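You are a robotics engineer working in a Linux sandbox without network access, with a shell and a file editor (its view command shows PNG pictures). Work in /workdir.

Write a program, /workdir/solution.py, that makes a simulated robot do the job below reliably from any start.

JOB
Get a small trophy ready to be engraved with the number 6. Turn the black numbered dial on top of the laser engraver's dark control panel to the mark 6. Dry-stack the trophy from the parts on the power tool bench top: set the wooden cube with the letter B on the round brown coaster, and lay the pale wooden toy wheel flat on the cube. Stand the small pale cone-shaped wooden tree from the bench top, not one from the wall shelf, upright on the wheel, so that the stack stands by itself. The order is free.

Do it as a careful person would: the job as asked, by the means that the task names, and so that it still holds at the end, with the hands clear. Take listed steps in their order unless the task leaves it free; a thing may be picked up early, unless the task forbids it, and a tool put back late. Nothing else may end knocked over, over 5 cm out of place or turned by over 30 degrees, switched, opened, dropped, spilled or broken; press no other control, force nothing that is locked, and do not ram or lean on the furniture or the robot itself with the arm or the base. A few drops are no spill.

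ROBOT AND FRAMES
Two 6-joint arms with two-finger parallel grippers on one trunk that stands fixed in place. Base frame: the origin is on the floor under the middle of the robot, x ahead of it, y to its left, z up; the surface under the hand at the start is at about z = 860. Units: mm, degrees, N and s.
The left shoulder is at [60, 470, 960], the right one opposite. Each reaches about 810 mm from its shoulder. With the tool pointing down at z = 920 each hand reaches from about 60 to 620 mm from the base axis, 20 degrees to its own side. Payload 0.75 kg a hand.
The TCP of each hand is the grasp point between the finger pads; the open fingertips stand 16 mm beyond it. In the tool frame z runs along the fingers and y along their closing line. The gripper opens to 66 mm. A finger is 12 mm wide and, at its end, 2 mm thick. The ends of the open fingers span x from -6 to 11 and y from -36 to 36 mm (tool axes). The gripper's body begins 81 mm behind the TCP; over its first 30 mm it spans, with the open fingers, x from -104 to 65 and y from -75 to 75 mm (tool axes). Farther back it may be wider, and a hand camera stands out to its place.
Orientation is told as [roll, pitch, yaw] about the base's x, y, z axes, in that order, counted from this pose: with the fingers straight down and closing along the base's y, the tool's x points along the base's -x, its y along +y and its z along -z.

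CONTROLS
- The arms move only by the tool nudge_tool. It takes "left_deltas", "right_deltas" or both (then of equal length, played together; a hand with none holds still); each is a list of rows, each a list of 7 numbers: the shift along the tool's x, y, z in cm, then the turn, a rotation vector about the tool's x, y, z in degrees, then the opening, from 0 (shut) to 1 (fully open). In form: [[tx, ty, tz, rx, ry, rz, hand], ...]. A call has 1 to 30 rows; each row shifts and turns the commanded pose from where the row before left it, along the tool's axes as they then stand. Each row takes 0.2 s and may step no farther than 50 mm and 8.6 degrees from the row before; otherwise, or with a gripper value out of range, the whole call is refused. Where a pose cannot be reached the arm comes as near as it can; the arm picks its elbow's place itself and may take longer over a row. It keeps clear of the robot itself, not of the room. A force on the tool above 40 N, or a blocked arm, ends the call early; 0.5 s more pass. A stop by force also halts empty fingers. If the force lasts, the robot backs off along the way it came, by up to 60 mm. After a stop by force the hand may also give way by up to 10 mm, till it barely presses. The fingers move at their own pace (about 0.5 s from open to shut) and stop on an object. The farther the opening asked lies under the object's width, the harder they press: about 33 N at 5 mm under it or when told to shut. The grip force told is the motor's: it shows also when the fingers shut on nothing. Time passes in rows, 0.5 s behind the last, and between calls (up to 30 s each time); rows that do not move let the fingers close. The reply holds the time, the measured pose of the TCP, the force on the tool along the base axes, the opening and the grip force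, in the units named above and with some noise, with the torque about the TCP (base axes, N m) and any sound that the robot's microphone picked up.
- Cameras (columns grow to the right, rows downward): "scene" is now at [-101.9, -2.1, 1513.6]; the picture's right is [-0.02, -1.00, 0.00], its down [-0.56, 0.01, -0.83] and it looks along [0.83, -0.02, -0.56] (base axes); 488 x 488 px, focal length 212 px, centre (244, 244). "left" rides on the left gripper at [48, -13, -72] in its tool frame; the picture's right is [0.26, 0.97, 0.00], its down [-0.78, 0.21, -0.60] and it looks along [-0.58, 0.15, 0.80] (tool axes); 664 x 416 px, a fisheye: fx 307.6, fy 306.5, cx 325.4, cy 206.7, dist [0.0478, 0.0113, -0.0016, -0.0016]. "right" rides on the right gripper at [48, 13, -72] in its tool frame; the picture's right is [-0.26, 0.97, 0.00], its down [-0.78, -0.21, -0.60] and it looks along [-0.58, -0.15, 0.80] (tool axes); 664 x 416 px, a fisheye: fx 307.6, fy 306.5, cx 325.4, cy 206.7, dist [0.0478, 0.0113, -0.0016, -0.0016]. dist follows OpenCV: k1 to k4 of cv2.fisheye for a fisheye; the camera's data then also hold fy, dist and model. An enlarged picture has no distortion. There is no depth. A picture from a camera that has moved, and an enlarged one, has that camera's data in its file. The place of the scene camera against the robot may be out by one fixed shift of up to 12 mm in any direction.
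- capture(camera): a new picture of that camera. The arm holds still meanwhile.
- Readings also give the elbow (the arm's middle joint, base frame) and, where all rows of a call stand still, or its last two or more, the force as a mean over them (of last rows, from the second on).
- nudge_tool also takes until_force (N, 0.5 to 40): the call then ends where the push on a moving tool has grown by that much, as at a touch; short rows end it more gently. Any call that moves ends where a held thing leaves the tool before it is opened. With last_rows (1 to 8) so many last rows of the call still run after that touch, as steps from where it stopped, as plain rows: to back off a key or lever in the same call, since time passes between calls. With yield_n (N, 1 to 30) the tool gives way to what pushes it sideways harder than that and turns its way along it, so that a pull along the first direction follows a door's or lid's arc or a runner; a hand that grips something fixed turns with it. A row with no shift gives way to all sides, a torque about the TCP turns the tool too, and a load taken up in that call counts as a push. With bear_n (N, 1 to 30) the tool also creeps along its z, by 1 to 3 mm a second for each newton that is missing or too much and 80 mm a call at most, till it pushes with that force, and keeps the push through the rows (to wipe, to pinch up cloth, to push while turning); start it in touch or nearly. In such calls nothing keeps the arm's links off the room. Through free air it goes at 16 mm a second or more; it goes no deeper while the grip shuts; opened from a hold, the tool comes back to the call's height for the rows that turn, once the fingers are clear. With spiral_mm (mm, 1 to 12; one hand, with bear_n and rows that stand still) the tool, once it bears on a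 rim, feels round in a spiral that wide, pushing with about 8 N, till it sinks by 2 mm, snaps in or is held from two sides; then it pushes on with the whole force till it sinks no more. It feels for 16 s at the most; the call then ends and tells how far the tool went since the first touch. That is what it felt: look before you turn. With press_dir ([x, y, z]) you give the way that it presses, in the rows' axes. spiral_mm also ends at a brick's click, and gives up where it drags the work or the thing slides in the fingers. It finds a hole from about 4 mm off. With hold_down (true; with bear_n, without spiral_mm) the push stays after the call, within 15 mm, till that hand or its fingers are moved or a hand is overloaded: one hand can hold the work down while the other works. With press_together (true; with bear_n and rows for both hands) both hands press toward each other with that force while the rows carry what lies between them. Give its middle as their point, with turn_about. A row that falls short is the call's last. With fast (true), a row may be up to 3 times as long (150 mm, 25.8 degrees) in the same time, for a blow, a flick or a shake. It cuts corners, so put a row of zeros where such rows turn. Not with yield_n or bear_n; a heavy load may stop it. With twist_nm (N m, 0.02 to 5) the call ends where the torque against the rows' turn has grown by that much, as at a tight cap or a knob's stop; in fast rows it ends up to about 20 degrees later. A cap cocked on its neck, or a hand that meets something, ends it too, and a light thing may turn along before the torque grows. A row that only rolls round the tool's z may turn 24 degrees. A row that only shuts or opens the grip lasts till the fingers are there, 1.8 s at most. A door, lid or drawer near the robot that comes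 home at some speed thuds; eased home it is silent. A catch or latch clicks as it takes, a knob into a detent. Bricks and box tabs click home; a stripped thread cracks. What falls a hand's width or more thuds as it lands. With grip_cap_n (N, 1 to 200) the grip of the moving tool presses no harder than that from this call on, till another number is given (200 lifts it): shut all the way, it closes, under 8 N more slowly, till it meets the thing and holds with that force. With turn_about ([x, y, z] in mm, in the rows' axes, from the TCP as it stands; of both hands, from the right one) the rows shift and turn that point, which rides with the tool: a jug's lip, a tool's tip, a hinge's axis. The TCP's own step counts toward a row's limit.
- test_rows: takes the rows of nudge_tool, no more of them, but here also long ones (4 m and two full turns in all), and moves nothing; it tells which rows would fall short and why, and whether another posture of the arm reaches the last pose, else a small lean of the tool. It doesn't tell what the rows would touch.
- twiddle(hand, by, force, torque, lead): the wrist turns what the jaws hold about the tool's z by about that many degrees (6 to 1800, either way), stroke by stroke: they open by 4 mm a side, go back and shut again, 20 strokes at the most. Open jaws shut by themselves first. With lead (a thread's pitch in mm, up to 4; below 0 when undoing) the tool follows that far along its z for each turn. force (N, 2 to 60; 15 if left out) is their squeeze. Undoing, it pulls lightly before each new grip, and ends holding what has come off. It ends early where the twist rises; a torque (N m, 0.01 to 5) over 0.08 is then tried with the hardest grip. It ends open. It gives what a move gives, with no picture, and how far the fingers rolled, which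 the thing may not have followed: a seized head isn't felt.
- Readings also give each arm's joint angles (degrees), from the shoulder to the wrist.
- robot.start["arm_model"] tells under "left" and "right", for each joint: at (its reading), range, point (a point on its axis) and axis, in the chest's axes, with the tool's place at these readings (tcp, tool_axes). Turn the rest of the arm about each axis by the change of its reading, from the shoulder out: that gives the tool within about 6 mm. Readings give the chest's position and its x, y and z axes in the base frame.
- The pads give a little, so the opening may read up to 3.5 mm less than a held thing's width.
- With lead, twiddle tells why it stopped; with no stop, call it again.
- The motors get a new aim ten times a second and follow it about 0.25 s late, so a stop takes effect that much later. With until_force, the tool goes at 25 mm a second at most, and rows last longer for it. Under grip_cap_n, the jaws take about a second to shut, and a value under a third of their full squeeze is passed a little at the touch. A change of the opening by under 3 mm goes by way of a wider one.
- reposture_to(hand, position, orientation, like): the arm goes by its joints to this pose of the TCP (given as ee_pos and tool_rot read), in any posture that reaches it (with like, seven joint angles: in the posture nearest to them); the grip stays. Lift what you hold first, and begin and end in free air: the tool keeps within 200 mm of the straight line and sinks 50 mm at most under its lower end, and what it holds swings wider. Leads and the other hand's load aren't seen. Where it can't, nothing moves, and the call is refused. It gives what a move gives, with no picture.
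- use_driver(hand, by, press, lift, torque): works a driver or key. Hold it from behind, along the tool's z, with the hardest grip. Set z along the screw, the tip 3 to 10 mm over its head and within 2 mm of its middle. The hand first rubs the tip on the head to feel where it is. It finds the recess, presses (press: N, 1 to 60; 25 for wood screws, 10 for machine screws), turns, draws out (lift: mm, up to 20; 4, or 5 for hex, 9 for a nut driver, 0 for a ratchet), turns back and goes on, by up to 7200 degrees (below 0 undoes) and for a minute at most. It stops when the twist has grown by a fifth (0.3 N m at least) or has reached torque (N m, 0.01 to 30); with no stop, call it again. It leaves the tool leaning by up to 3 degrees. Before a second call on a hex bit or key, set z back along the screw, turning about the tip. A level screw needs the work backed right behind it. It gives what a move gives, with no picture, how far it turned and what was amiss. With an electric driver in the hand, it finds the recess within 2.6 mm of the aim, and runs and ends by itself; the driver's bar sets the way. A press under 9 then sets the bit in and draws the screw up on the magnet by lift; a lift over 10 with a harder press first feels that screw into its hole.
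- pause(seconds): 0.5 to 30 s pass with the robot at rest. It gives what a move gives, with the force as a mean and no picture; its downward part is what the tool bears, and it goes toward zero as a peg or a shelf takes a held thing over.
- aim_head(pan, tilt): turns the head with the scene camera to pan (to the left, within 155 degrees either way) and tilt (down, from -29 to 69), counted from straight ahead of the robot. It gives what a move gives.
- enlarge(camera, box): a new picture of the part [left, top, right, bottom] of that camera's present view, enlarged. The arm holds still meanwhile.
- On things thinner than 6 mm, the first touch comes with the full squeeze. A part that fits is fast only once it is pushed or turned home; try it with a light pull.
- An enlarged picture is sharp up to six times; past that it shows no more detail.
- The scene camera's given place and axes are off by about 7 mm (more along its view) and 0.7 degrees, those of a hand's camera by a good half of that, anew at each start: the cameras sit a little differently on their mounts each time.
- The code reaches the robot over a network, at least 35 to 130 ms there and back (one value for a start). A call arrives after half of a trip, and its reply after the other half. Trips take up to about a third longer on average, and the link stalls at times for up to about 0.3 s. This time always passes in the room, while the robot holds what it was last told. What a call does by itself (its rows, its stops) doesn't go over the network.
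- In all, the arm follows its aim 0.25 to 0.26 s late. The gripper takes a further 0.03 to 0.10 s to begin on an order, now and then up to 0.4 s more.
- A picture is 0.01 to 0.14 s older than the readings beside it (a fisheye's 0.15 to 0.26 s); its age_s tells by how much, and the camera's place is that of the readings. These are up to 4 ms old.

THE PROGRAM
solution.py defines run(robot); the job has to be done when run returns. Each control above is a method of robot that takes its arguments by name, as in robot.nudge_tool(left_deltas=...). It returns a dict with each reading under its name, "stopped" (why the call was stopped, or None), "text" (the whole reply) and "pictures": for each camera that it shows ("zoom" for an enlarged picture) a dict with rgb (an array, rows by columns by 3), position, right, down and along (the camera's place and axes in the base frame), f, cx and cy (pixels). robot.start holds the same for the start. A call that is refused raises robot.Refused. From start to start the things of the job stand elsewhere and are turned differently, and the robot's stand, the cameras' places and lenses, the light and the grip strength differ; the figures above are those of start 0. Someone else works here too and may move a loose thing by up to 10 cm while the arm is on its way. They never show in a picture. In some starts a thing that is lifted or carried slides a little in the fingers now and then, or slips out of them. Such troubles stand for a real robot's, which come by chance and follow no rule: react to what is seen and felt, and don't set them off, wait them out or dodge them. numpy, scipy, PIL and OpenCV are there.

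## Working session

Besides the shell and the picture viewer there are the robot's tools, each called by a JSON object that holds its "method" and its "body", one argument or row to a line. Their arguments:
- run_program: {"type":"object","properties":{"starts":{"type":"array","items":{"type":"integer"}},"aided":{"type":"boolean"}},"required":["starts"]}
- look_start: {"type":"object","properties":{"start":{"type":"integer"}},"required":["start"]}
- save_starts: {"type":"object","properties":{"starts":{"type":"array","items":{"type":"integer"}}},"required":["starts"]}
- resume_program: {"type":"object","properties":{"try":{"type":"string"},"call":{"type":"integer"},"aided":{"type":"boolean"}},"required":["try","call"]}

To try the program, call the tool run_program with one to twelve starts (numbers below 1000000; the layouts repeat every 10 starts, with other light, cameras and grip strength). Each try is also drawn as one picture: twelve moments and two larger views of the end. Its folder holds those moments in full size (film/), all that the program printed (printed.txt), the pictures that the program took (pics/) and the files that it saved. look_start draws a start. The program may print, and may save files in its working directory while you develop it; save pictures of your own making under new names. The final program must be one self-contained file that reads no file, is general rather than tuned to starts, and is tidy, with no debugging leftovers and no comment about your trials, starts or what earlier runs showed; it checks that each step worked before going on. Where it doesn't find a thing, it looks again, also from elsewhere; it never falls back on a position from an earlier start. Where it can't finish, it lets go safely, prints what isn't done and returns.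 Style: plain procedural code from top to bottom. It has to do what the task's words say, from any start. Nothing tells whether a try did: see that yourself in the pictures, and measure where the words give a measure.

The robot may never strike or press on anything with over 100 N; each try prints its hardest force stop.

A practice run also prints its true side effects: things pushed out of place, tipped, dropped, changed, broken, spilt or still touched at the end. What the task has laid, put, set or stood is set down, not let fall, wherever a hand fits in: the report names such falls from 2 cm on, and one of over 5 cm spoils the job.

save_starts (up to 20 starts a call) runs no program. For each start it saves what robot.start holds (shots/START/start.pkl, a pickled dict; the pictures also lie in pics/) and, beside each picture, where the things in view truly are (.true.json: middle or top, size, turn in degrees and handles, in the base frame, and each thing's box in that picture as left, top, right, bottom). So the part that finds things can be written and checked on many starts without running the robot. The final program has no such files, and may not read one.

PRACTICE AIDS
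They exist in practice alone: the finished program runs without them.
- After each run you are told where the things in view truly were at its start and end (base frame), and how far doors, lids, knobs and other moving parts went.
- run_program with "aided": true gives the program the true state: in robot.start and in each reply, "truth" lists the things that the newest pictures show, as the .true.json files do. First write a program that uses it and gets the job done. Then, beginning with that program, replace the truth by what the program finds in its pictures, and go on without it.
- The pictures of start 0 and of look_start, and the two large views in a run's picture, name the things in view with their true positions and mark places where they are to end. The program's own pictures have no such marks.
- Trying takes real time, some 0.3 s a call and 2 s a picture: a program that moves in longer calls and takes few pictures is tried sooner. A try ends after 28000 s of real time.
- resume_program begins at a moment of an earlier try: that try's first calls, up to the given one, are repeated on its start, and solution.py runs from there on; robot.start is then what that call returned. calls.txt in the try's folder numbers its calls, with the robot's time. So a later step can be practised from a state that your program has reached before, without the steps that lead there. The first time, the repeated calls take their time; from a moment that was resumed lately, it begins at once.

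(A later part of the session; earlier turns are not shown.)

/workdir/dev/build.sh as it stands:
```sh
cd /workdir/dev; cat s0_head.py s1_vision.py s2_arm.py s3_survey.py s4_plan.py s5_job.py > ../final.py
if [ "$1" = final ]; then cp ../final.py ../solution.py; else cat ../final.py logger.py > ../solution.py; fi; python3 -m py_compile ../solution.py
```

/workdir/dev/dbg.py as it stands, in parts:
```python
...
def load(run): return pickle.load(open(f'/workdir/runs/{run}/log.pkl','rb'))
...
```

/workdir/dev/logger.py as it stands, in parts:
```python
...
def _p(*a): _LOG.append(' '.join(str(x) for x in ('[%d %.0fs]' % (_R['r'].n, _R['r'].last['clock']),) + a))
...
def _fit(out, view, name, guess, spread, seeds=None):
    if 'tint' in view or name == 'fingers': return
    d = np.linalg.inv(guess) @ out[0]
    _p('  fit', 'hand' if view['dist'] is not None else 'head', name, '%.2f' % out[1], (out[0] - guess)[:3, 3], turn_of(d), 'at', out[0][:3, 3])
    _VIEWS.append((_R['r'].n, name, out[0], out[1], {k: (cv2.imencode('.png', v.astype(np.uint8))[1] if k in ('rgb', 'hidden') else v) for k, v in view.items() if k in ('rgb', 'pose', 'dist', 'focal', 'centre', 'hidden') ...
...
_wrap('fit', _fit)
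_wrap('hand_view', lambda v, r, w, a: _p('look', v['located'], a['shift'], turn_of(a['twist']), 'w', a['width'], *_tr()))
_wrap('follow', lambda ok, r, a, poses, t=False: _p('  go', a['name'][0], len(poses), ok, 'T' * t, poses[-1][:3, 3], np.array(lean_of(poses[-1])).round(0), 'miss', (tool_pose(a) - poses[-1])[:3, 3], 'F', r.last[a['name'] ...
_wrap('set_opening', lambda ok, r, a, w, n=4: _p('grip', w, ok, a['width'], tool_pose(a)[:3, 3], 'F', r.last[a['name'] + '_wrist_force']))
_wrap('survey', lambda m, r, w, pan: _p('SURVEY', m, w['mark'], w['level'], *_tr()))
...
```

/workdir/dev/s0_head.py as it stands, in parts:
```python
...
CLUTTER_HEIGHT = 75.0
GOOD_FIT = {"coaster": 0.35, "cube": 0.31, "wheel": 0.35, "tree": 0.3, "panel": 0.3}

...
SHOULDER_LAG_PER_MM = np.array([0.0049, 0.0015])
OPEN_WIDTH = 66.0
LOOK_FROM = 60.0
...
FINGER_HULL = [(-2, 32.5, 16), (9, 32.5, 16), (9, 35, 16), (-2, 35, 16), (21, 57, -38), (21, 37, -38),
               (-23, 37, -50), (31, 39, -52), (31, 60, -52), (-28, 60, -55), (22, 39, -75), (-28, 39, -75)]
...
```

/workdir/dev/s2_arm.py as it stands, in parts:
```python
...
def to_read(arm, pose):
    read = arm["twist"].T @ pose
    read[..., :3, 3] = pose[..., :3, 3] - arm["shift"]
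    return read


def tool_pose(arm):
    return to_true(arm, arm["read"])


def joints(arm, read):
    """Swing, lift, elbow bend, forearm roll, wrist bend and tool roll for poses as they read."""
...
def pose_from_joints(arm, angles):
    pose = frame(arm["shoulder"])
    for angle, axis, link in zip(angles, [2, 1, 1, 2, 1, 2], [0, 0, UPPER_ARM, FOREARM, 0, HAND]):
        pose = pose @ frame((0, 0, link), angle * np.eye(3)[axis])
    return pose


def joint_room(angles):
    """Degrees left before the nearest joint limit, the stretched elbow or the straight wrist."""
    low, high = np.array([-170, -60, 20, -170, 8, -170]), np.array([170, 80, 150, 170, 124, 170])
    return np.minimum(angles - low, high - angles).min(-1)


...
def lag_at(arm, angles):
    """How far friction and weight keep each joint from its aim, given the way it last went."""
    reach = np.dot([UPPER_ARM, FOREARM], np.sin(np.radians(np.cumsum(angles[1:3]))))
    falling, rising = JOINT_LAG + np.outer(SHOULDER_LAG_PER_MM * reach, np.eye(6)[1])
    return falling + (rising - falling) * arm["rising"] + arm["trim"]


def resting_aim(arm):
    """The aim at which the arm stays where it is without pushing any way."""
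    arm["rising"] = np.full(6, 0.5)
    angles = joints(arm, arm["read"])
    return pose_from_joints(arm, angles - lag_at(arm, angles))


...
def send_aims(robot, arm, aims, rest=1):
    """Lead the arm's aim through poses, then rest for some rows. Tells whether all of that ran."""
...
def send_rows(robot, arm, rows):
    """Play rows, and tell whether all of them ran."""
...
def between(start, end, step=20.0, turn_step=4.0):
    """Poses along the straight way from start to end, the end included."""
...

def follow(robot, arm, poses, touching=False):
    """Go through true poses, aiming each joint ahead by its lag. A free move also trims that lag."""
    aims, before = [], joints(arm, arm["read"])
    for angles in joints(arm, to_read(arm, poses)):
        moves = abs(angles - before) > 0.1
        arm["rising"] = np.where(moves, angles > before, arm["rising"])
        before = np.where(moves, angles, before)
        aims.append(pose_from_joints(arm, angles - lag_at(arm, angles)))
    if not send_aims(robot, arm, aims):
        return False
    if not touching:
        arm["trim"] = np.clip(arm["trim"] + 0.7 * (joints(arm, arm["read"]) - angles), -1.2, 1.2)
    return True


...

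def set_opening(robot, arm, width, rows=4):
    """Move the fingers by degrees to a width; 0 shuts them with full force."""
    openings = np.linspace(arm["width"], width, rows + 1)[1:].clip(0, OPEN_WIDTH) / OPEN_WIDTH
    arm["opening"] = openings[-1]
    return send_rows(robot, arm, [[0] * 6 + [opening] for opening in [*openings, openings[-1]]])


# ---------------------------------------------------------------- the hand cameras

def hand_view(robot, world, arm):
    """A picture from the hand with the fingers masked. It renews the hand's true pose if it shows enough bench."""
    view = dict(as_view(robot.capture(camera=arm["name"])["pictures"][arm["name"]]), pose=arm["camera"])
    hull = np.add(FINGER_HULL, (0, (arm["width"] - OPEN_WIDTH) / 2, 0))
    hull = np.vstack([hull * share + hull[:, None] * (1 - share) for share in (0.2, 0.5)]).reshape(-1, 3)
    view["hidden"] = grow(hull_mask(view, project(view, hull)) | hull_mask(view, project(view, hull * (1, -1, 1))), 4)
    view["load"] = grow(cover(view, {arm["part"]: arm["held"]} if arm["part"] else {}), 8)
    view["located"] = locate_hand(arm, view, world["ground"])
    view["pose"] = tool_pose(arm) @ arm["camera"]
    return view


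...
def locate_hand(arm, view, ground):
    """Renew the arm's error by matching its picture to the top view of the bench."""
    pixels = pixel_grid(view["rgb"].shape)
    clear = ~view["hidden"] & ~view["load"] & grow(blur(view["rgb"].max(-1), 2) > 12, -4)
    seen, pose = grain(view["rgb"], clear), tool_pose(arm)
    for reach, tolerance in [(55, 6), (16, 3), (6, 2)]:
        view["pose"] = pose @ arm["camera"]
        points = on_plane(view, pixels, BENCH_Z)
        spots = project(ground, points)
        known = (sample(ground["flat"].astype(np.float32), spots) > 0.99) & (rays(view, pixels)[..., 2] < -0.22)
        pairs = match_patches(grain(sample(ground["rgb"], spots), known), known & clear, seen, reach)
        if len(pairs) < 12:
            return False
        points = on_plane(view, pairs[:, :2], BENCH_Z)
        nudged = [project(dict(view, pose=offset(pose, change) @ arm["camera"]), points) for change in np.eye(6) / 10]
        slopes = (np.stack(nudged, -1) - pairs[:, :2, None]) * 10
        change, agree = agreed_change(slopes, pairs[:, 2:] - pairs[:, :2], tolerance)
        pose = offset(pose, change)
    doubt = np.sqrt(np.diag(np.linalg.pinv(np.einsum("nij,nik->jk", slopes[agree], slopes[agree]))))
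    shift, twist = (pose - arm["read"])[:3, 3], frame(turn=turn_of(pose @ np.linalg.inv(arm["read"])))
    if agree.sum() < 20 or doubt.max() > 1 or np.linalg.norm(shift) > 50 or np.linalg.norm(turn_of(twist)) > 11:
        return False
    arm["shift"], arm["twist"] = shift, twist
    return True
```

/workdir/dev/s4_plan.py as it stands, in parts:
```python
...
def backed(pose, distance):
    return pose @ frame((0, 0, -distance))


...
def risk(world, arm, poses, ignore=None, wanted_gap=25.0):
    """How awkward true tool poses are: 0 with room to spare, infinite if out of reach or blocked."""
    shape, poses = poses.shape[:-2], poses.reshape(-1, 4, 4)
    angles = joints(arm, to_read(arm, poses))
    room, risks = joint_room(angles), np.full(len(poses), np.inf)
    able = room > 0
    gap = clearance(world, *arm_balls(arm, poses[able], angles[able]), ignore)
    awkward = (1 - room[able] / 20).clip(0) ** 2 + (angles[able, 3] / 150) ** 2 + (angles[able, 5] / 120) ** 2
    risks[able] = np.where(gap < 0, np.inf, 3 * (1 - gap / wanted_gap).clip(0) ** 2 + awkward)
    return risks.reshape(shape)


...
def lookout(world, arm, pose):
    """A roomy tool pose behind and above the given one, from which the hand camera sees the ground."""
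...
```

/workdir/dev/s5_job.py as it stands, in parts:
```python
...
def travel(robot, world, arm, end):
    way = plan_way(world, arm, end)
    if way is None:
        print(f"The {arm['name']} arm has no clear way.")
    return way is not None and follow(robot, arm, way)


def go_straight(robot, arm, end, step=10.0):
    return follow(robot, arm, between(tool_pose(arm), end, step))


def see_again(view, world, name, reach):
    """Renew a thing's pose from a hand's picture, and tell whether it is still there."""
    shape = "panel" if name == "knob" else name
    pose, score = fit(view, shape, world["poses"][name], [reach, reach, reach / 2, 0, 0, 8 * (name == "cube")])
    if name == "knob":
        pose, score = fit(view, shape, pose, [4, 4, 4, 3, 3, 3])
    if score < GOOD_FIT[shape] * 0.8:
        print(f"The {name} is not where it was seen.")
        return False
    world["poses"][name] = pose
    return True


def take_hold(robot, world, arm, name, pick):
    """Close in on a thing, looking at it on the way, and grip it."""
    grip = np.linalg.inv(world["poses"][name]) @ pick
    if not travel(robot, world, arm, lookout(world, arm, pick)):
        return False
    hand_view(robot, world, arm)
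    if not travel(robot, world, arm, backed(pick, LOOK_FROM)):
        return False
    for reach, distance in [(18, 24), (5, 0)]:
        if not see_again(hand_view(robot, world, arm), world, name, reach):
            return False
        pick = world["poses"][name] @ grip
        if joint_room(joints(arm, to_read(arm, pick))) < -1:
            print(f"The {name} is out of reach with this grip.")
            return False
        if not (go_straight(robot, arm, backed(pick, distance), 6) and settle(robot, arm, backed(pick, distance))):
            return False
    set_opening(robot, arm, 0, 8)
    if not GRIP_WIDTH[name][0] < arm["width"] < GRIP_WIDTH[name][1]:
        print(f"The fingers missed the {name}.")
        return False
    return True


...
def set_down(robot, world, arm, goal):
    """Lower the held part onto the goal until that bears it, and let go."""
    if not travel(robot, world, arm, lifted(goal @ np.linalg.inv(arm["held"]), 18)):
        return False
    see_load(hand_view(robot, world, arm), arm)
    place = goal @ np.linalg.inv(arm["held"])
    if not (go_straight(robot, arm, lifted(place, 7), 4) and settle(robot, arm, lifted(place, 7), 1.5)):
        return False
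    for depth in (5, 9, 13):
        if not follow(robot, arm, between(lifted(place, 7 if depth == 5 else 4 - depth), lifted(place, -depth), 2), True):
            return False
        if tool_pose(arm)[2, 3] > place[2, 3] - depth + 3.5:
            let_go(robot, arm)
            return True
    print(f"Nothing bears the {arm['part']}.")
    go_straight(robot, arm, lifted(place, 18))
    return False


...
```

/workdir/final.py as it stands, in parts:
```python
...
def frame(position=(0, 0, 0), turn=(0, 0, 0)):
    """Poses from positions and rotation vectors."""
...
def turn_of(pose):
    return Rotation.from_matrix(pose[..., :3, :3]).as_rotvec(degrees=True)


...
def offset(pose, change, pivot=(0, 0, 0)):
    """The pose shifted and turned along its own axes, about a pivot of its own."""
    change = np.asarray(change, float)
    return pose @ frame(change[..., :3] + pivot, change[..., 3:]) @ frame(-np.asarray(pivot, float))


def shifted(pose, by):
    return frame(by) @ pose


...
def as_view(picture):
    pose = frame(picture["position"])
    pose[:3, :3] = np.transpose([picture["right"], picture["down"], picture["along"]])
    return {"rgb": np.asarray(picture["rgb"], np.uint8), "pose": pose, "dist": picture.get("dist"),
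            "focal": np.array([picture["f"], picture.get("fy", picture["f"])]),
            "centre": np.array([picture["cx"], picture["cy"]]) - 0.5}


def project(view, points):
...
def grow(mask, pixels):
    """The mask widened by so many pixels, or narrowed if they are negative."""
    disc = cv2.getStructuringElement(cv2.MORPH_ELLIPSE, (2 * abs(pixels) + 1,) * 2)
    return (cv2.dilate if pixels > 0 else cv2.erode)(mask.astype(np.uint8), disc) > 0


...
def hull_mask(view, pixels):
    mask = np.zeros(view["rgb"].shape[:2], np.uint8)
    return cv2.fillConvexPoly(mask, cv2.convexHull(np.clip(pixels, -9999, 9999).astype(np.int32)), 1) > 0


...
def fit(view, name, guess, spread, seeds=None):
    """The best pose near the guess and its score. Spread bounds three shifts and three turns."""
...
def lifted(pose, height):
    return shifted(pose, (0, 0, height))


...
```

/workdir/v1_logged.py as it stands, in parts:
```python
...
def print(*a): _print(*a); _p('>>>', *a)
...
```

{"method": "run_program", "body": {
  "starts": [21,22,14]
}}

```text
start 21: the program ran to its end; ended at 58 s after 58 calls; force stops 0; side effects: none; picture: runs/010_start21/film.png
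truly, at the start (base frame, mm): laser engraver numeral dial middle [560.0, 180.0, 1064.0], turned to 90.0 degrees (shut 0.0, open 270.0); letter block middle [309.0, 55.0, 880.0], turned -25.0 degrees; coaster middle [458.0, -7.0, 867.0], turned -18.0 degrees; toy wheel middle [350.0, -50.0, 867.0], turned 90.0 degrees; turned tree middle [380.0, -170.0, 911.0], turned 90.0 degrees; laser engraver lid middle [546.0, 450.0, 1041.0], turned to -0.0 degrees (shut 0.0, open 92.0); battery pack release button middle [385.0, -345.0, 882.0], turned to -0.0 degrees (shut 0.0, open 12.0); battery pack middle [468.0, -530.0, 897.0], turned -139.0 degrees; battery pack middle [440.0, -350.0, 886.0], turned -95.0 degrees; laser engraver mode dial middle [386.0, 180.0, 960.0], turned to -0.0 degrees (shut 0.0, open 90.0); cordless drill trigger middle [588.0, -563.0, 897.0], slid to -0.0 (shut 0.0, open 8.0); cordless drill middle [580.0, -560.0, 897.0], turned -83.0 degrees
truly, at the end (base frame, mm): laser engraver numeral dial middle [560.0, 180.0, 1064.0], turned to 90.0 degrees (shut 0.0, open 270.0); letter block middle [309.0, 55.0, 880.0], turned -25.0 degrees; coaster middle [458.0, -7.0, 867.0], turned -18.0 degrees; toy wheel middle [350.0, -50.0, 867.0], turned 90.0 degrees; turned tree middle [380.0, -170.0, 911.0], turned 90.0 degrees; laser engraver start button middle [450.0, 200.0, 1054.0], slid to -0.0 (shut 0.0, open 4.0); laser engraver mode dial middle [386.0, 180.0, 960.0], turned to -0.0 degrees (shut 0.0, open 90.0); laser engraver lid middle [546.0, 450.0, 1041.0], turned to -0.0 degrees (shut 0.0, open 92.0); battery pack release button middle [385.0, -345.0, 882.0], turned to -0.0 degrees (shut 0.0, open 12.0); battery pack middle [468.0, -530.0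, 897.0], turned -139.0 degrees; battery pack middle [440.0, -350.0, 886.0], turned -95.0 degrees; laser engraver plug middle [878.0, 80.0, 1020.0], turned -90.0 degrees; laser engraver cord middle [834.0, 103.0, 896.0]; turned tree middle [780.0, 176.0, 1470.0], turned -87.0 degrees; power tool bench second upper drawer middle [475.0, 150.0, 732.0], slid to 0.0 (shut 0.0, open 336.0); cordless drill trigger middle [588.0, -563.0, 897.0], slid to -0.0 (shut 0.0, open 8.0)
truly, parts that move: laser engraver numeral dial turns from 0 (shut) to 270 (open) degrees: 90 at the start, 90 to 90 on the way, 90 at the end; laser engraver lid turns from 0 (shut) to 92 (open) degrees: -0 at the start, -0 to -0 on the way, -0 at the end; battery pack release button turns from 0 (shut) to 12 (open) degrees: -0 at the start, -0 to -0 on the way, -0 at the end; laser engraver mode dial turns from 0 (shut) to 90 (open) degrees: -0 at the start, -0 to -0 on the way, -0 at the end; cordless drill trigger slides from 0 (shut) to 8 (open) mm: -0 at the start, -0 to -0 on the way, -0 at the end; laser engraver start button slides from 0 (shut) to 4 (open) mm: -0 at the start, -0 to -0 on the way, -0 at the end; laser engraver stop button slides from 0 (shut) to 4 (open) mm: -0 at the start, -0 to -0 on the way, -0 at the end; power tool bench second upper drawer slides from 0 (shut) to 336 (open) mm: 0 at the start, 0 to 0 on the way, 0 at the end
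left -60.0 (np.float64(-0.14989724276284733), np.float64(35.0)) [-37.3  43.1  35.6  21.2  73.2 -38.3]
The left arm has no clear way.
look0 [-38.2  51.    0.    0.  129.  -38.1] inf False [-147.7  306.3   -1.8]
The left arm has no clear way.
look10 [-39.   51.9   0.    8.5 118.5 -34.2] inf False [-177.6  306.3   13.4]
True [-0.8  1.  -1.1]
above [ 0.5 -2.9 -1.4]
below [-1.   2.1  1.1]
behind [-1.7 -0.4  1.4]
ahead [ 2.1  0.2 -1. ]
left [0.5 1.8 2. ]
right [ 0.7 -1.8 -1.3]

start 22: the program ran to its end; ended at 59 s after 58 calls; force stops 0; side effects: none; picture: runs/010_start22/film.png
truly, at the start (base frame, mm): laser engraver numeral dial middle [660.0, 230.0, 1064.0], turned to 90.0 degrees (shut 0.0, open 270.0); letter block middle [546.0, 132.0, 880.0], turned -118.0 degrees; coaster middle [627.0, -125.0, 867.0], turned -100.0 degrees; toy wheel middle [450.0, 0.0, 867.0], turned 90.0 degrees; turned tree middle [480.0, -120.0, 911.0], turned 90.0 degrees; laser engraver start button middle [550.0, 250.0, 1054.0], slid to -0.0 (shut 0.0, open 4.0); laser engraver mode dial middle [486.0, 230.0, 960.0], turned to -0.0 degrees (shut 0.0, open 90.0); laser engraver lid middle [646.0, 500.0, 1041.0], turned to -0.0 degrees (shut 0.0, open 92.0); battery pack middle [568.0, -480.0, 897.0], turned -139.0 degrees; battery pack release button middle [485.0, -295.0, 882.0], turned to -0.0 degrees (shut 0.0, open 12.0); laser engraver stop button middle [550.0, 210.0, 1054.0], slid to -0.0 (shut 0.0, open 4.0); battery pack middle [540.0, -300.0, 886.0], turned -95.0 degrees
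truly, at the end (base frame, mm): laser engraver numeral dial middle [660.0, 230.0, 1064.0], turned to 90.0 degrees (shut 0.0, open 270.0); letter block middle [546.0, 132.0, 880.0], turned -118.0 degrees; coaster middle [627.0, -125.0, 867.0], turned -100.0 degrees; toy wheel middle [450.0, 0.0, 867.0], turned 90.0 degrees; turned tree middle [480.0, -120.0, 911.0], turned 90.0 degrees; laser engraver stop button middle [550.0, 210.0, 1054.0], slid to -0.0 (shut 0.0, open 4.0); laser engraver start button middle [550.0, 250.0, 1054.0], slid to -0.0 (shut 0.0, open 4.0); laser engraver mode dial middle [486.0, 230.0, 960.0], turned to -0.0 degrees (shut 0.0, open 90.0); laser engraver lid middle [646.0, 500.0, 1041.0], turned to -0.0 degrees (shut 0.0, open 92.0); battery pack middle [568.0, -480.0, 897.0], turned -139.0 degrees; battery pack release button middle [485.0, -295.0, 882.0], turned to -0.0 degrees (shut 0.0, open 12.0); power tool bench second upper drawer middle [575.0, 200.0, 732.0], slid to 0.0 (shut 0.0, open 336.0); battery pack middle [540.0, -300.0, 886.0], turned -95.0 degrees; laser engraver plug middle [978.0, 130.0, 1020.0], turned -90.0 degrees; laser engraver cord middle [934.0, 153.0, 896.0]; turned tree middle [880.0, 226.0, 1470.0], turned -87.0 degrees
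truly, parts that move: laser engraver numeral dial turns from 0 (shut) to 270 (open) degrees: 90 at the start, 90 to 90 on the way, 90 at the end; laser engraver start button slides from 0 (shut) to 4 (open) mm: -0 at the start, -0 to -0 on the way, -0 at the end; laser engraver mode dial turns from 0 (shut) to 90 (open) degrees: -0 at the start, -0 to -0 on the way, -0 at the end; laser engraver lid turns from 0 (shut) to 92 (open) degrees: -0 at the start, -0 to -0 on the way, -0 at the end; battery pack release button turns from 0 (shut) to 12 (open) degrees: -0 at the start, -0 to -0 on the way, -0 at the end; laser engraver stop button slides from 0 (shut) to 4 (open) mm: -0 at the start, -0 to -0 on the way, -0 at the end; power tool bench second upper drawer slides from 0 (shut) to 336 (open) mm: 0 at the start, 0 to 0 on the way, 0 at the end
left -60.0 (np.float64(7.7289482189792125), np.float64(45.00000000000002)) [-30.   45.5  36.   29.   63.3 -42.7]
The left arm has no clear way.
look0 [-29.   52.9   0.    0.  127.1 -36.7] inf False [-221.5  256.1   -1.8]
The left arm has no clear way.
look10 [-29.7  53.7   0.    8.1 116.4 -33.2] inf False [-251.4  252.1   13.4]
True [-3.5  1.3 13.5]
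above [ 2.5 -1.3 -5.3]
below [-0.7  1.2 -1.1]
behind [-2.3 -0.7  1. ]
ahead [ 0.8 -0.2 -2.6]
left [-1.7  2.1  1.8]
right [-0.4 -3.9 -3.4]

start 14: the program ran to its end; ended at 62 s after 59 calls; force stops 0; side effects: none; picture: runs/010_start14/film.png
truly, at the start (base frame, mm): laser engraver numeral dial middle [560.0, 330.0, 1064.0], turned to 90.0 degrees (shut 0.0, open 270.0); letter block middle [338.0, 176.0, 880.0], turned 130.0 degrees; coaster middle [630.0, 153.0, 867.0], turned -180.0 degrees; toy wheel middle [350.0, 100.0, 867.0], turned 90.0 degrees; turned tree middle [380.0, -20.0, 911.0], turned 90.0 degrees; laser engraver mode dial middle [386.0, 330.0, 960.0], turned to -0.0 degrees (shut 0.0, open 90.0); laser engraver lid middle [546.0, 600.0, 1041.0], turned to -0.0 degrees (shut 0.0, open 92.0); battery pack release button middle [473.0, -435.0, 897.0], turned to -0.0 degrees (shut 0.0, open 12.0); battery pack middle [468.0, -380.0, 897.0], turned -139.0 degrees; cordless drill trigger middle [588.0, -413.0, 897.0], slid to -0.0 (shut 0.0, open 8.0); battery pack release button middle [385.0, -195.0, 882.0], turned to -0.0 degrees (shut 0.0, open 12.0); battery pack middle [468.0, -730.0, 897.0], turned -167.0 degrees; cordless drill middle [580.0, -410.0, 897.0], turned -83.0 degrees; battery pack middle [440.0, -200.0, 886.0], turned -95.0 degrees; cordless drill chuck middle [640.0, -518.0, 897.0], turned to 0.0 degrees (shut 0.0, open 360.0)
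truly, at the end (base frame, mm): laser engraver numeral dial middle [560.0, 330.0, 1064.0], turned to 90.0 degrees (shut 0.0, open 270.0); letter block middle [338.0, 176.0, 880.0], turned 130.0 degrees; coaster middle [630.0, 153.0, 867.0], turned -180.0 degrees; toy wheel middle [350.0, 100.0, 867.0], turned 90.0 degrees; turned tree middle [380.0, -20.0, 911.0], turned 90.0 degrees; laser engraver stop button middle [450.0, 310.0, 1054.0], slid to -0.0 (shut 0.0, open 4.0); laser engraver start button middle [450.0, 350.0, 1054.0], slid to -0.0 (shut 0.0, open 4.0); laser engraver mode dial middle [386.0, 330.0, 960.0], turned to -0.0 degrees (shut 0.0, open 90.0); battery pack release button middle [473.0, -435.0, 897.0], turned to -0.0 degrees (shut 0.0, open 12.0); laser engraver lid middle [546.0, 600.0, 1041.0], turned to -0.0 degrees (shut 0.0, open 92.0); battery pack middle [468.0, -380.0, 897.0], turned -139.0 degrees; laser engraver plug middle [878.0, 230.0, 1020.0], turned -90.0 degrees; turned tree middle [780.0, 326.0, 1470.0], turned -87.0 degrees; turned tree middle [779.0, 227.0, 1461.0], turned -88.0 degrees; laser engraver cord middle [834.0, 253.0, 896.0]; cordless drill trigger middle [588.0, -413.0, 897.0], slid to -0.0 (shut 0.0, open 8.0)
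truly, parts that move: laser engraver numeral dial turns from 0 (shut) to 270 (open) degrees: 90 at the start, 90 to 90 on the way, 90 at the end; laser engraver mode dial turns from 0 (shut) to 90 (open) degrees: -0 at the start, -0 to -0 on the way, -0 at the end; laser engraver lid turns from 0 (shut) to 92 (open) degrees: -0 at the start, -0 to -0 on the way, -0 at the end; battery pack release button turns from 0 (shut) to 12 (open) degrees: -0 at the start, -0 to -0 on the way, -0 at the end; cordless drill trigger slides from 0 (shut) to 8 (open) mm: -0 at the start, -0 to -0 on the way, -0 at the end; battery pack release button turns from 0 (shut) to 12 (open) degrees: -0 at the start, -0 to -0 on the way, -0 at the end; cordless drill chuck turns from 0 (shut) to 360 (open) degrees: 0 at the start, 0 to 0 on the way, 0 at the end; laser engraver start button slides from 0 (shut) to 4 (open) mm: -0 at the start, -0 to -0 on the way, -0 at the end
left -90.0 (np.float64(29.4756698085572), np.float64(20.00000000000001)) [-23.2  37.3  40.7  15.8  89.6 -51. ]
The left arm has no clear way.
look0 [-29.5  38.6  19.    0.  122.4 -58.9] inf False [-146.1  218.6   -1.6]
look10 [-30.7  32.5  33.4  10.9 107.8 -56.3] 0.3355395192372593 True [-2.1  0.4  0.5]
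True [-0.2 -1.8 -0.3]
above [ 3.1  0.2 -7.4]
below [-1.8  1.6  1.2]
behind [ 0.8 -0.1  0.5]
ahead [ 0.6  1.9 -2.4]
left [-1.1  0.8  0.9]
right [ 1.1 -2.6  0.4]
```

```bash
cd /workdir && sh dev/build.sh && cat > /tmp/a.py <<'E'
exec(open('/workdir/final.py').read()); exec(open('/workdir/dev/dbg.py').read())
np.set_printoptions(precision=1)
for s in (21,22,14):
    D,poses,pick=pickle.load(open(f'/workdir/runs/010_start{s}/dial.pkl','rb'))
    print(s,poses['panel'][:3,3],turn_of(poses['panel']), list(D[0][5].keys()))
    nominal=None; prev=None
    for tag,p,read,cam,clock,r in D:
        v=as_view(p)
        if nominal is None: nominal=np.linalg.inv(read)@v['pose']
        if tag.startswith('look'): continue
        rd=v['pose']@np.linalg.inv(nominal)
        v['pose']=rd@cam
        best=(None,-1)
        if prev is None:
            for dz in (-16,-8,0,8,16):
                p2=lifted(poses['panel'],dz)
                for sp in ([24,24,6,0,0,0],[5,5,5,5,5,5],[3,3,3,3,3,3]): p2,s2=fit(v,'panel',p2,sp)
                best=max(best,(p2,s2),key=lambda o:o[1])
            prev=best[0]
        p2=prev
        for sp in ([10,10,10,0,0,0],[4,4,4,3,3,3],[2,2,2,2,2,2]): p2,s2=fit(v,'panel',p2,sp)
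        print('  %-10s'%tag,'%.2f'%p['age_s'],(rd-read)[:3,3],p2[:3,3],turn_of(p2),'%.2f'%s2)
E
python3 /tmp/a.py
```

```text
21 [ 578.1  164.1 1050. ] [ 0.   0.  -0.1] ['stopped', 'text', 'taken']
  back       0.20 [-0.3 -0.1 -0.2] [ 561.8  170.5 1057.8] [-2.6 -3.   1.2] 0.52
  back +.5   0.20 [-0.3 -0.1 -0.2] [ 561.6  170.4 1057.8] [-2.6 -3.   1.1] 0.52
  back +2.5  0.23 [-0.3 -0.1 -0.1] [ 561.7  170.4 1057.9] [-2.5 -3.   1.4] 0.53
  above      0.21 [-0.   0.2  0. ] [ 561.6  170.4 1058.2] [-2.5 -3.   1.2] 0.53
  above +1   0.22 [ 0.   0.2 -0.1] [ 561.8  170.3 1058. ] [-2.4 -3.1  1.2] 0.53
  below      0.21 [-0.3  0.1  0.1] [ 561.5  170.4 1058.1] [-2.5 -3.1  1.2] 0.52
  below +1   0.22 [-0.3  0.2  0.1] [ 561.6  170.5 1058.1] [-2.5 -3.1  1.2] 0.52
  behind     0.20 [-0.1  0.1 -0.1] [ 562.   170.1 1057.9] [-2.5 -3.1  1.3] 0.52
  behind +1  0.21 [-0.2  0.2 -0.1] [ 561.9  170.4 1057.9] [-2.5 -2.9  1.7] 0.53
  ahead      0.22 [-0.3 -0.1 -0.1] [ 561.5  170.4 1058. ] [-2.3 -3.   1.5] 0.53
  ahead +1   0.22 [-0.3  0.   0. ] [ 561.5  170.3 1058.3] [-2.6 -3.   1.2] 0.52
  left       0.21 [-0.7 -0.1 -0.2] [ 561.9  170.2 1058.1] [-2.3 -3.1  1.4] 0.53
  left +1    0.20 [-0.4  0.2  0.1] [ 561.8  170.4 1058.1] [-2.6 -3.   1.2] 0.52
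  right      0.22 [-0.2  0.1  0. ] [ 561.6  170.4 1057.9] [-2.6 -3.1  1. ] 0.52
  right +1   0.21 [-0.2  0.1 -0. ] [ 561.6  170.3 1058.2] [-2.6 -3.   1.3] 0.52
22 [ 650.6  232.  1050. ] [0.  0.  0.2] ['stopped', 'text', 'taken']
  back       0.20 [-0.   0.1 -0.2] [ 662.1  236.6 1047. ] [2.1 0.3 2.1] 0.53
  back +.5   0.20 [-0.  -0.  -0.2] [ 662.1  236.3 1047.1] [2.2 0.2 2.1] 0.52
  back +2.5  0.20 [-0.2  0.3 -0.1] [ 661.9  236.4 1047.1] [2.2 0.3 2.2] 0.52
  above      0.18 [-0.2  0.3  0.1] [ 661.9  235.7 1047.5] [2.6 0.2 2.6] 0.49
  above +1   0.21 [-0.1  0.4  0.1] [ 661.3  235.5 1048. ] [1.7 0.5 1.1] 0.50
  below      0.20 [-0.1  0.2 -0.2] [ 661.7  235.6 1047.9] [1.7 0.5 1.3] 0.50
  below +1   0.21 [ 0.   0.1 -0.1] [ 661.8  235.7 1047.8] [1.7 0.4 1.2] 0.51
  behind     0.21 [-0.1  0.2 -0.1] [ 662.4  236.1 1047.4] [2.5 0.1 2.4] 0.51
  behind +1  0.19 [-0.1  0.2 -0.1] [ 662.3  236.2 1047.4] [2.3 0.2 2.3] 0.51
  ahead      0.20 [-0.2 -0.2 -0.2] [ 661.1  235.1 1046.9] [1.8 0.5 1.2] 0.49
  ahead +1   0.21 [-0.2 -0.2 -0.1] [ 662.2  235.6 1047.1] [2.6 0.2 2.5] 0.50
  left       0.21 [-0.1  0.1  0. ] [ 662.7  236.1 1047.2] [2.  0.2 2. ] 0.50
  left +1    0.19 [-0.1  0.1 -0. ] [ 662.1  236.1 1047.7] [1.9 0.3 1.6] 0.51
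  right      0.19 [-0.2  0.5 -0. ] [ 661.7  236.  1047.1] [2.4 0.2 2.3] 0.50
  right +1   0.19 [-0.2  0.4  0. ] [ 661.7  235.7 1047.4] [2.5 0.2 2.3] 0.50
14 [ 559.7  315.4 1050. ] [ 0.   0.  -0.5] ['stopped', 'text', 'taken']
  back       0.18 [-0.7 -0.4 -0.4] [ 560.   327.9 1049.3] [-0.1 -0.2 -4.7] 0.56
  back +.5   0.18 [-0.7 -0.3 -0.4] [ 559.9  327.9 1049.3] [ 0.1 -0.1 -4.7] 0.55
  back +2.5  0.18 [-0.7 -0.4 -0.5] [ 560.   327.9 1049.3] [ 0.  -0.1 -4.6] 0.55
  above      0.19 [-1.1 -0.  -0.1] [ 559.4  328.7 1049.6] [ 0.2 -0.1 -4.6] 0.56
  above +1   0.17 [-1.  -0.1 -0.3] [ 559.7  328.3 1049.5] [ 0.1 -0.1 -4.6] 0.56
  below      0.18 [-0.7 -0.1 -0.4] [ 559.8  327.8 1049.4] [-0.3 -0.2 -4.7] 0.55
  below +1   0.17 [-0.8 -0.1 -0.3] [ 559.7  327.8 1049.3] [-0.1 -0.2 -4.8] 0.55
  behind     0.20 [-0.6 -0.1 -0. ] [ 560.   328.  1049.8] [-0.  -0.2 -4.7] 0.55
  behind +1  0.18 [-0.6 -0.  -0.2] [ 559.8  328.2 1049.8] [-0.  -0.2 -4.8] 0.55
  ahead      0.19 [-0.8 -0.  -0.5] [ 559.7  328.3 1049.5] [ 0.1 -0.2 -4.6] 0.54
  ahead +1   0.18 [-0.6 -0.  -0.6] [ 559.8  328.1 1049.2] [-0.2 -0.2 -4.8] 0.54
  left       0.18 [-0.7 -0.  -0.3] [ 559.7  327.8 1049.6] [ 0.  -0.2 -4.8] 0.55
  left +1    0.19 [-0.7 -0.  -0.3] [ 559.7  327.7 1049.7] [-0.2 -0.2 -4.8] 0.54
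  right      0.18 [-0.3 -0.  -0.9] [ 560.5  328.3 1049.1] [ 0.1 -0.2 -4.7] 0.56
  right +1   0.18 [-0.7  0.  -0.4] [ 560.2  328.4 1049.6] [ 0.  -0.2 -4.8] 0.56
```

```bash
cd /workdir/dev && python3 - <<'E'
s=open('s2_arm.py').read()
a=s.index('def follow'); b=s.index('def set_opening')
s=s[:a]+'''def follow(robot, arm, poses, touching=False, tries=3):
    """Go through true poses and ease into the last, aiming each joint ahead by its lag."""
    path = np.vstack([joints(arm, arm["read"]), joints(arm, to_read(arm, poses))])
    aims, before = [], path[0]
    for angles in [*path[1:-1], *np.outer([0.45, 0.15, 0], path[-2] - path[-1]) + path[-1]]:
        moves = abs(angles - before) > 0.1
        arm["rising"] = np.where(moves, angles > before, arm["rising"])
        before = np.where(moves, angles, before)
        aims.append(pose_from_joints(arm, angles - lag_at(arm, angles)))
    done = send_aims(robot, arm, aims)
    reached = joints(arm, arm["read"])
    if done and not touching:
        arm["trim"] = np.clip(arm["trim"] + 0.7 * (reached - path[-1]), -1.2, 1.2)
    if not done and reached[2] < STRETCHED and tries > 1:
        nearest = np.linalg.norm(path[1:] - reached, axis=1).argmin()
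        return follow(robot, arm, poses[nearest:], touching, tries - 1)
    return done


def settle(robot, arm, goal, within=2.0):
    """Go slowly to a true pose and correct until the readings agree."""
    for _ in range(5):
        if not follow(robot, arm, between(tool_pose(arm), goal, 6, 2)):
            return False
        if np.linalg.norm((tool_pose(arm) - goal)[:3, 3]) < within:
            break
    return np.linalg.norm((tool_pose(arm) - goal)[:3, 3]) < within + 3


def set_opening(robot, arm, width, rows=4):
    """Relax the arm and move the fingers by degrees to a width; 0 shuts them with full force."""
    send_aims(robot, arm, [resting_aim(arm)], rest=0)
    openings = np.linspace(arm["width"], width, rows + 1)[1:].clip(0, OPEN_WIDTH) / OPEN_WIDTH
    arm["opening"] = openings[-1]
    return send_rows(robot, arm, [[0] * 6 + [opening] for opening in [*openings, openings[-1]]])


'''+s[s.index('# ---------------------------------------------------------------- the hand cameras'):]
s=s.replace("np.array([-170, -60, 20, -170, 8, -170])","np.array([-170, -60, 12, -170, 8, -170])")
s=s.replace('''    shift, twist = (pose - arm["read"])[:3, 3], frame(turn=turn_of(pose @ np.linalg.inv(arm["read"])))
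    if agree.sum() < 20 or doubt.max() > 1 or np.linalg.norm(shift) > 50 or np.linalg.norm(turn_of(twist)) > 11:
        return False
    arm["shift"], arm["twist"] = shift, twist
    return True
''','''    return agree.sum() >= 20 and doubt.max() < 1 and correct_arm(arm, pose)


def locate_by_panel(arm, view, panel):
    """Renew the arm's error from where the control panel shows in its picture."""
    small = dict(view, rgb=cv2.resize(view["rgb"], None, fx=0.25, fy=0.25, interpolation=cv2.INTER_AREA),
                 hidden=view["hidden"][2::4, 2::4], focal=view["focal"] / 4, centre=(view["centre"] - 1.5) / 4)
    for height in (0, 10, -10):
        pose, _ = fit(small, "panel", shifted(panel, (0, 0, height)), [28, 28, 8, 4, 4, 5])
        for spread in (4, 2):
            pose, score = fit(view, "panel", pose, [spread] * 6)
        if score > GOOD_FIT["knob"]:
            return correct_arm(arm, panel @ np.linalg.inv(pose) @ tool_pose(arm))
    print("The hand does not see the dial.")
    return False


def correct_arm(arm, pose):
    """Take a pose as the tool's true one, if it is plausibly near the reading."""
    shift, turn = (pose - arm["read"])[:3, 3], turn_of(pose @ np.linalg.inv(arm["read"]))
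    if np.linalg.norm(shift) > 55 or np.linalg.norm(turn) > 12:
        return False
    arm["shift"], arm["twist"] = shift, frame(turn=turn)
    return True
''')
open('s2_arm.py','w').write(s)
s=open('s0_head.py').read()
s=s.replace('"panel": 0.3}','"panel": 0.3, "knob": 0.4}')
s=s.replace('OPEN_WIDTH = 66.0','''# With the elbow bent less than this, the joints' friction alone can read as a force that stops a move.
STRETCHED = 40.0
OPEN_WIDTH = 66.0''')
open('s0_head.py','w').write(s)
s=open('s4_plan.py').read()
s=s.replace('''    risks[able] = np.where(gap < 0''','''    awkward += ((STRETCHED - angles[able, 2]) / 15).clip(0) ** 2
    risks[able] = np.where(gap < 0''')
open('s4_plan.py','w').write(s)
s=open('s5_job.py').read()
a=s.index('def see_again'); b=s.index('    set_opening(robot, arm, 0, 8)')
s=s[:a]+'''def see_again(view, world, name, reach):
    """Renew a part's pose from a hand's picture, and tell whether it is still there."""
    pose, score = fit(view, name, world["poses"][name], [reach, reach, reach / 2, 0, 0, 8 * (name == "cube")])
    if score < GOOD_FIT[name] * 0.8:
        print(f"The {name} is not where it was seen.")
        return False
    world["poses"][name] = pose
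    return True


def take_hold(robot, world, arm, name, pick):
    """Close in on a thing, looking at it on the way, and grip it."""
    poses = world["poses"]
    grip = np.linalg.inv(poses[name]) @ pick
    if name != "knob" and travel(robot, world, arm, lookout(world, arm, pick)):
        hand_view(robot, world, arm)
    if not travel(robot, world, arm, backed(pick, LOOK_FROM)):
        return False
    for reach, distance in [(18, 24), (5, 0)]:
        view = hand_view(robot, world, arm)
        if not (locate_by_panel(arm, view, poses[name]) if name == "knob" else see_again(view, world, name, reach)):
            return False
        pick = poses[name] @ grip
        if joint_room(joints(arm, to_read(arm, pick))) < -1:
            print(f"The {name} is out of reach with this grip.")
            return False
        if not settle(robot, arm, backed(pick, distance), 2 + distance / 12):
            return False
'''+s[b:]
s=s.replace('''    if not (go_straight(robot, arm, lifted(place, 7), 4) and settle(robot, arm, lifted(place, 7), 1.5)):''','''    if not settle(robot, arm, lifted(place, 7)):''')
open('s5_job.py','w').write(s)
s=open('logger.py').read()
s=s.replace("lambda ok, r, a, poses, t=False: _p(","lambda ok, r, a, poses, t=False, n=0: _p(").replace("'F', r.last[a['name'] + '_wrist_force']))\n_wrap('set_opening'","'F%.0f' % np.linalg.norm(r.last[a['name'] + '_wrist_force']), joints(a, a['read'])[1:3].round(0)))\n_wrap('correct_arm', lambda ok, a, p: _p('  arm', ok, a['shift'], turn_of(a['twist'])))\n_wrap('set_opening'")
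s=s.replace("_p('look', v['located'], a['shift'], turn_of(a['twist']), 'w'","_p('look', 'w'")
s=s.replace("if 'tint' in view or name == 'fingers': return","if 'tint' in view or name == 'fingers' or view['rgb'].shape[0] < 200: return")
open('logger.py','w').write(s)
s=open('s2_arm.py').read()
s=s.replace('''    view["located"] = locate_hand(''','''    locate_hand(''')
open('s2_arm.py','w').write(s)
E
cd .. && sh dev/build.sh && cat > /tmp/a.py <<'E'
exec(open('/workdir/final.py').read()); exec(open('/workdir/dev/dbg.py').read())
import time
np.set_printoptions(precision=1)
rg=np.random.default_rng(1)
TR={21:((561.7,170.4,1057.9),(-2.5,-3,1.2)),22:((662.1,236.3,1047.1),(2.2,.2,2.1)),14:((560,327.9,1049.3),(0,-.1,-4.7))}
def correct_arm(arm,pose): arm['out']=pose; return True
for s in (21,22,14):
    D,poses,pick=pickle.load(open(f'/workdir/runs/010_start{s}/dial.pkl','rb'))
    tag,p,read,cam,clock,r=[d for d in D if d[0]=='back +.5'][0]
    v=as_view(p); v['pose']=cam
    hull = np.array(FINGER_HULL); hull = np.vstack([hull * share + hull[:, None] * (1 - share) for share in (0.2, 0.5)]).reshape(-1, 3)
    v["hidden"] = grow(hull_mask(v, project(v, hull)) | hull_mask(v, project(v, hull * (1, -1, 1))), 4)
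    v['pose']=read@cam; T=frame(*TR[s]); res=[]; t=time.time()
    for k in range(14):
        G=offset(T,rg.uniform(-1,1,6)*[27,27,15,5,5,6])
        arm={'read':read,'shift':np.zeros(3),'twist':np.eye(4)}
        ok=locate_by_panel(arm,dict(v),G)
        res.append('%.1f'%np.linalg.norm((np.linalg.inv(np.linalg.inv(G)@arm['out']@np.linalg.inv(read))-T)[:3,3]) if ok else 'X')
    print(s,res,(time.time()-t)/14)
E
python3 /tmp/a.py
```

```text
21 ['0.4', '0.4', '0.4', '0.4', '0.4', '0.4', '0.4', '0.4', '0.4', '0.4', '0.4', '0.4', '0.4', '0.4'] 1.5752490418297904
22 ['0.6', '0.6', '0.6', '0.6', '0.6', '0.6', '0.6', '0.6', '0.6', '0.8', '0.6', '0.7', '0.6', '0.6'] 1.6327790873391288
14 ['1.3', '1.3', '1.3', '1.3', '1.3', '1.3', '1.3', '1.3', '1.3', '1.3', '1.3', '1.3', '1.3', '1.3'] 1.3954403059823173
```

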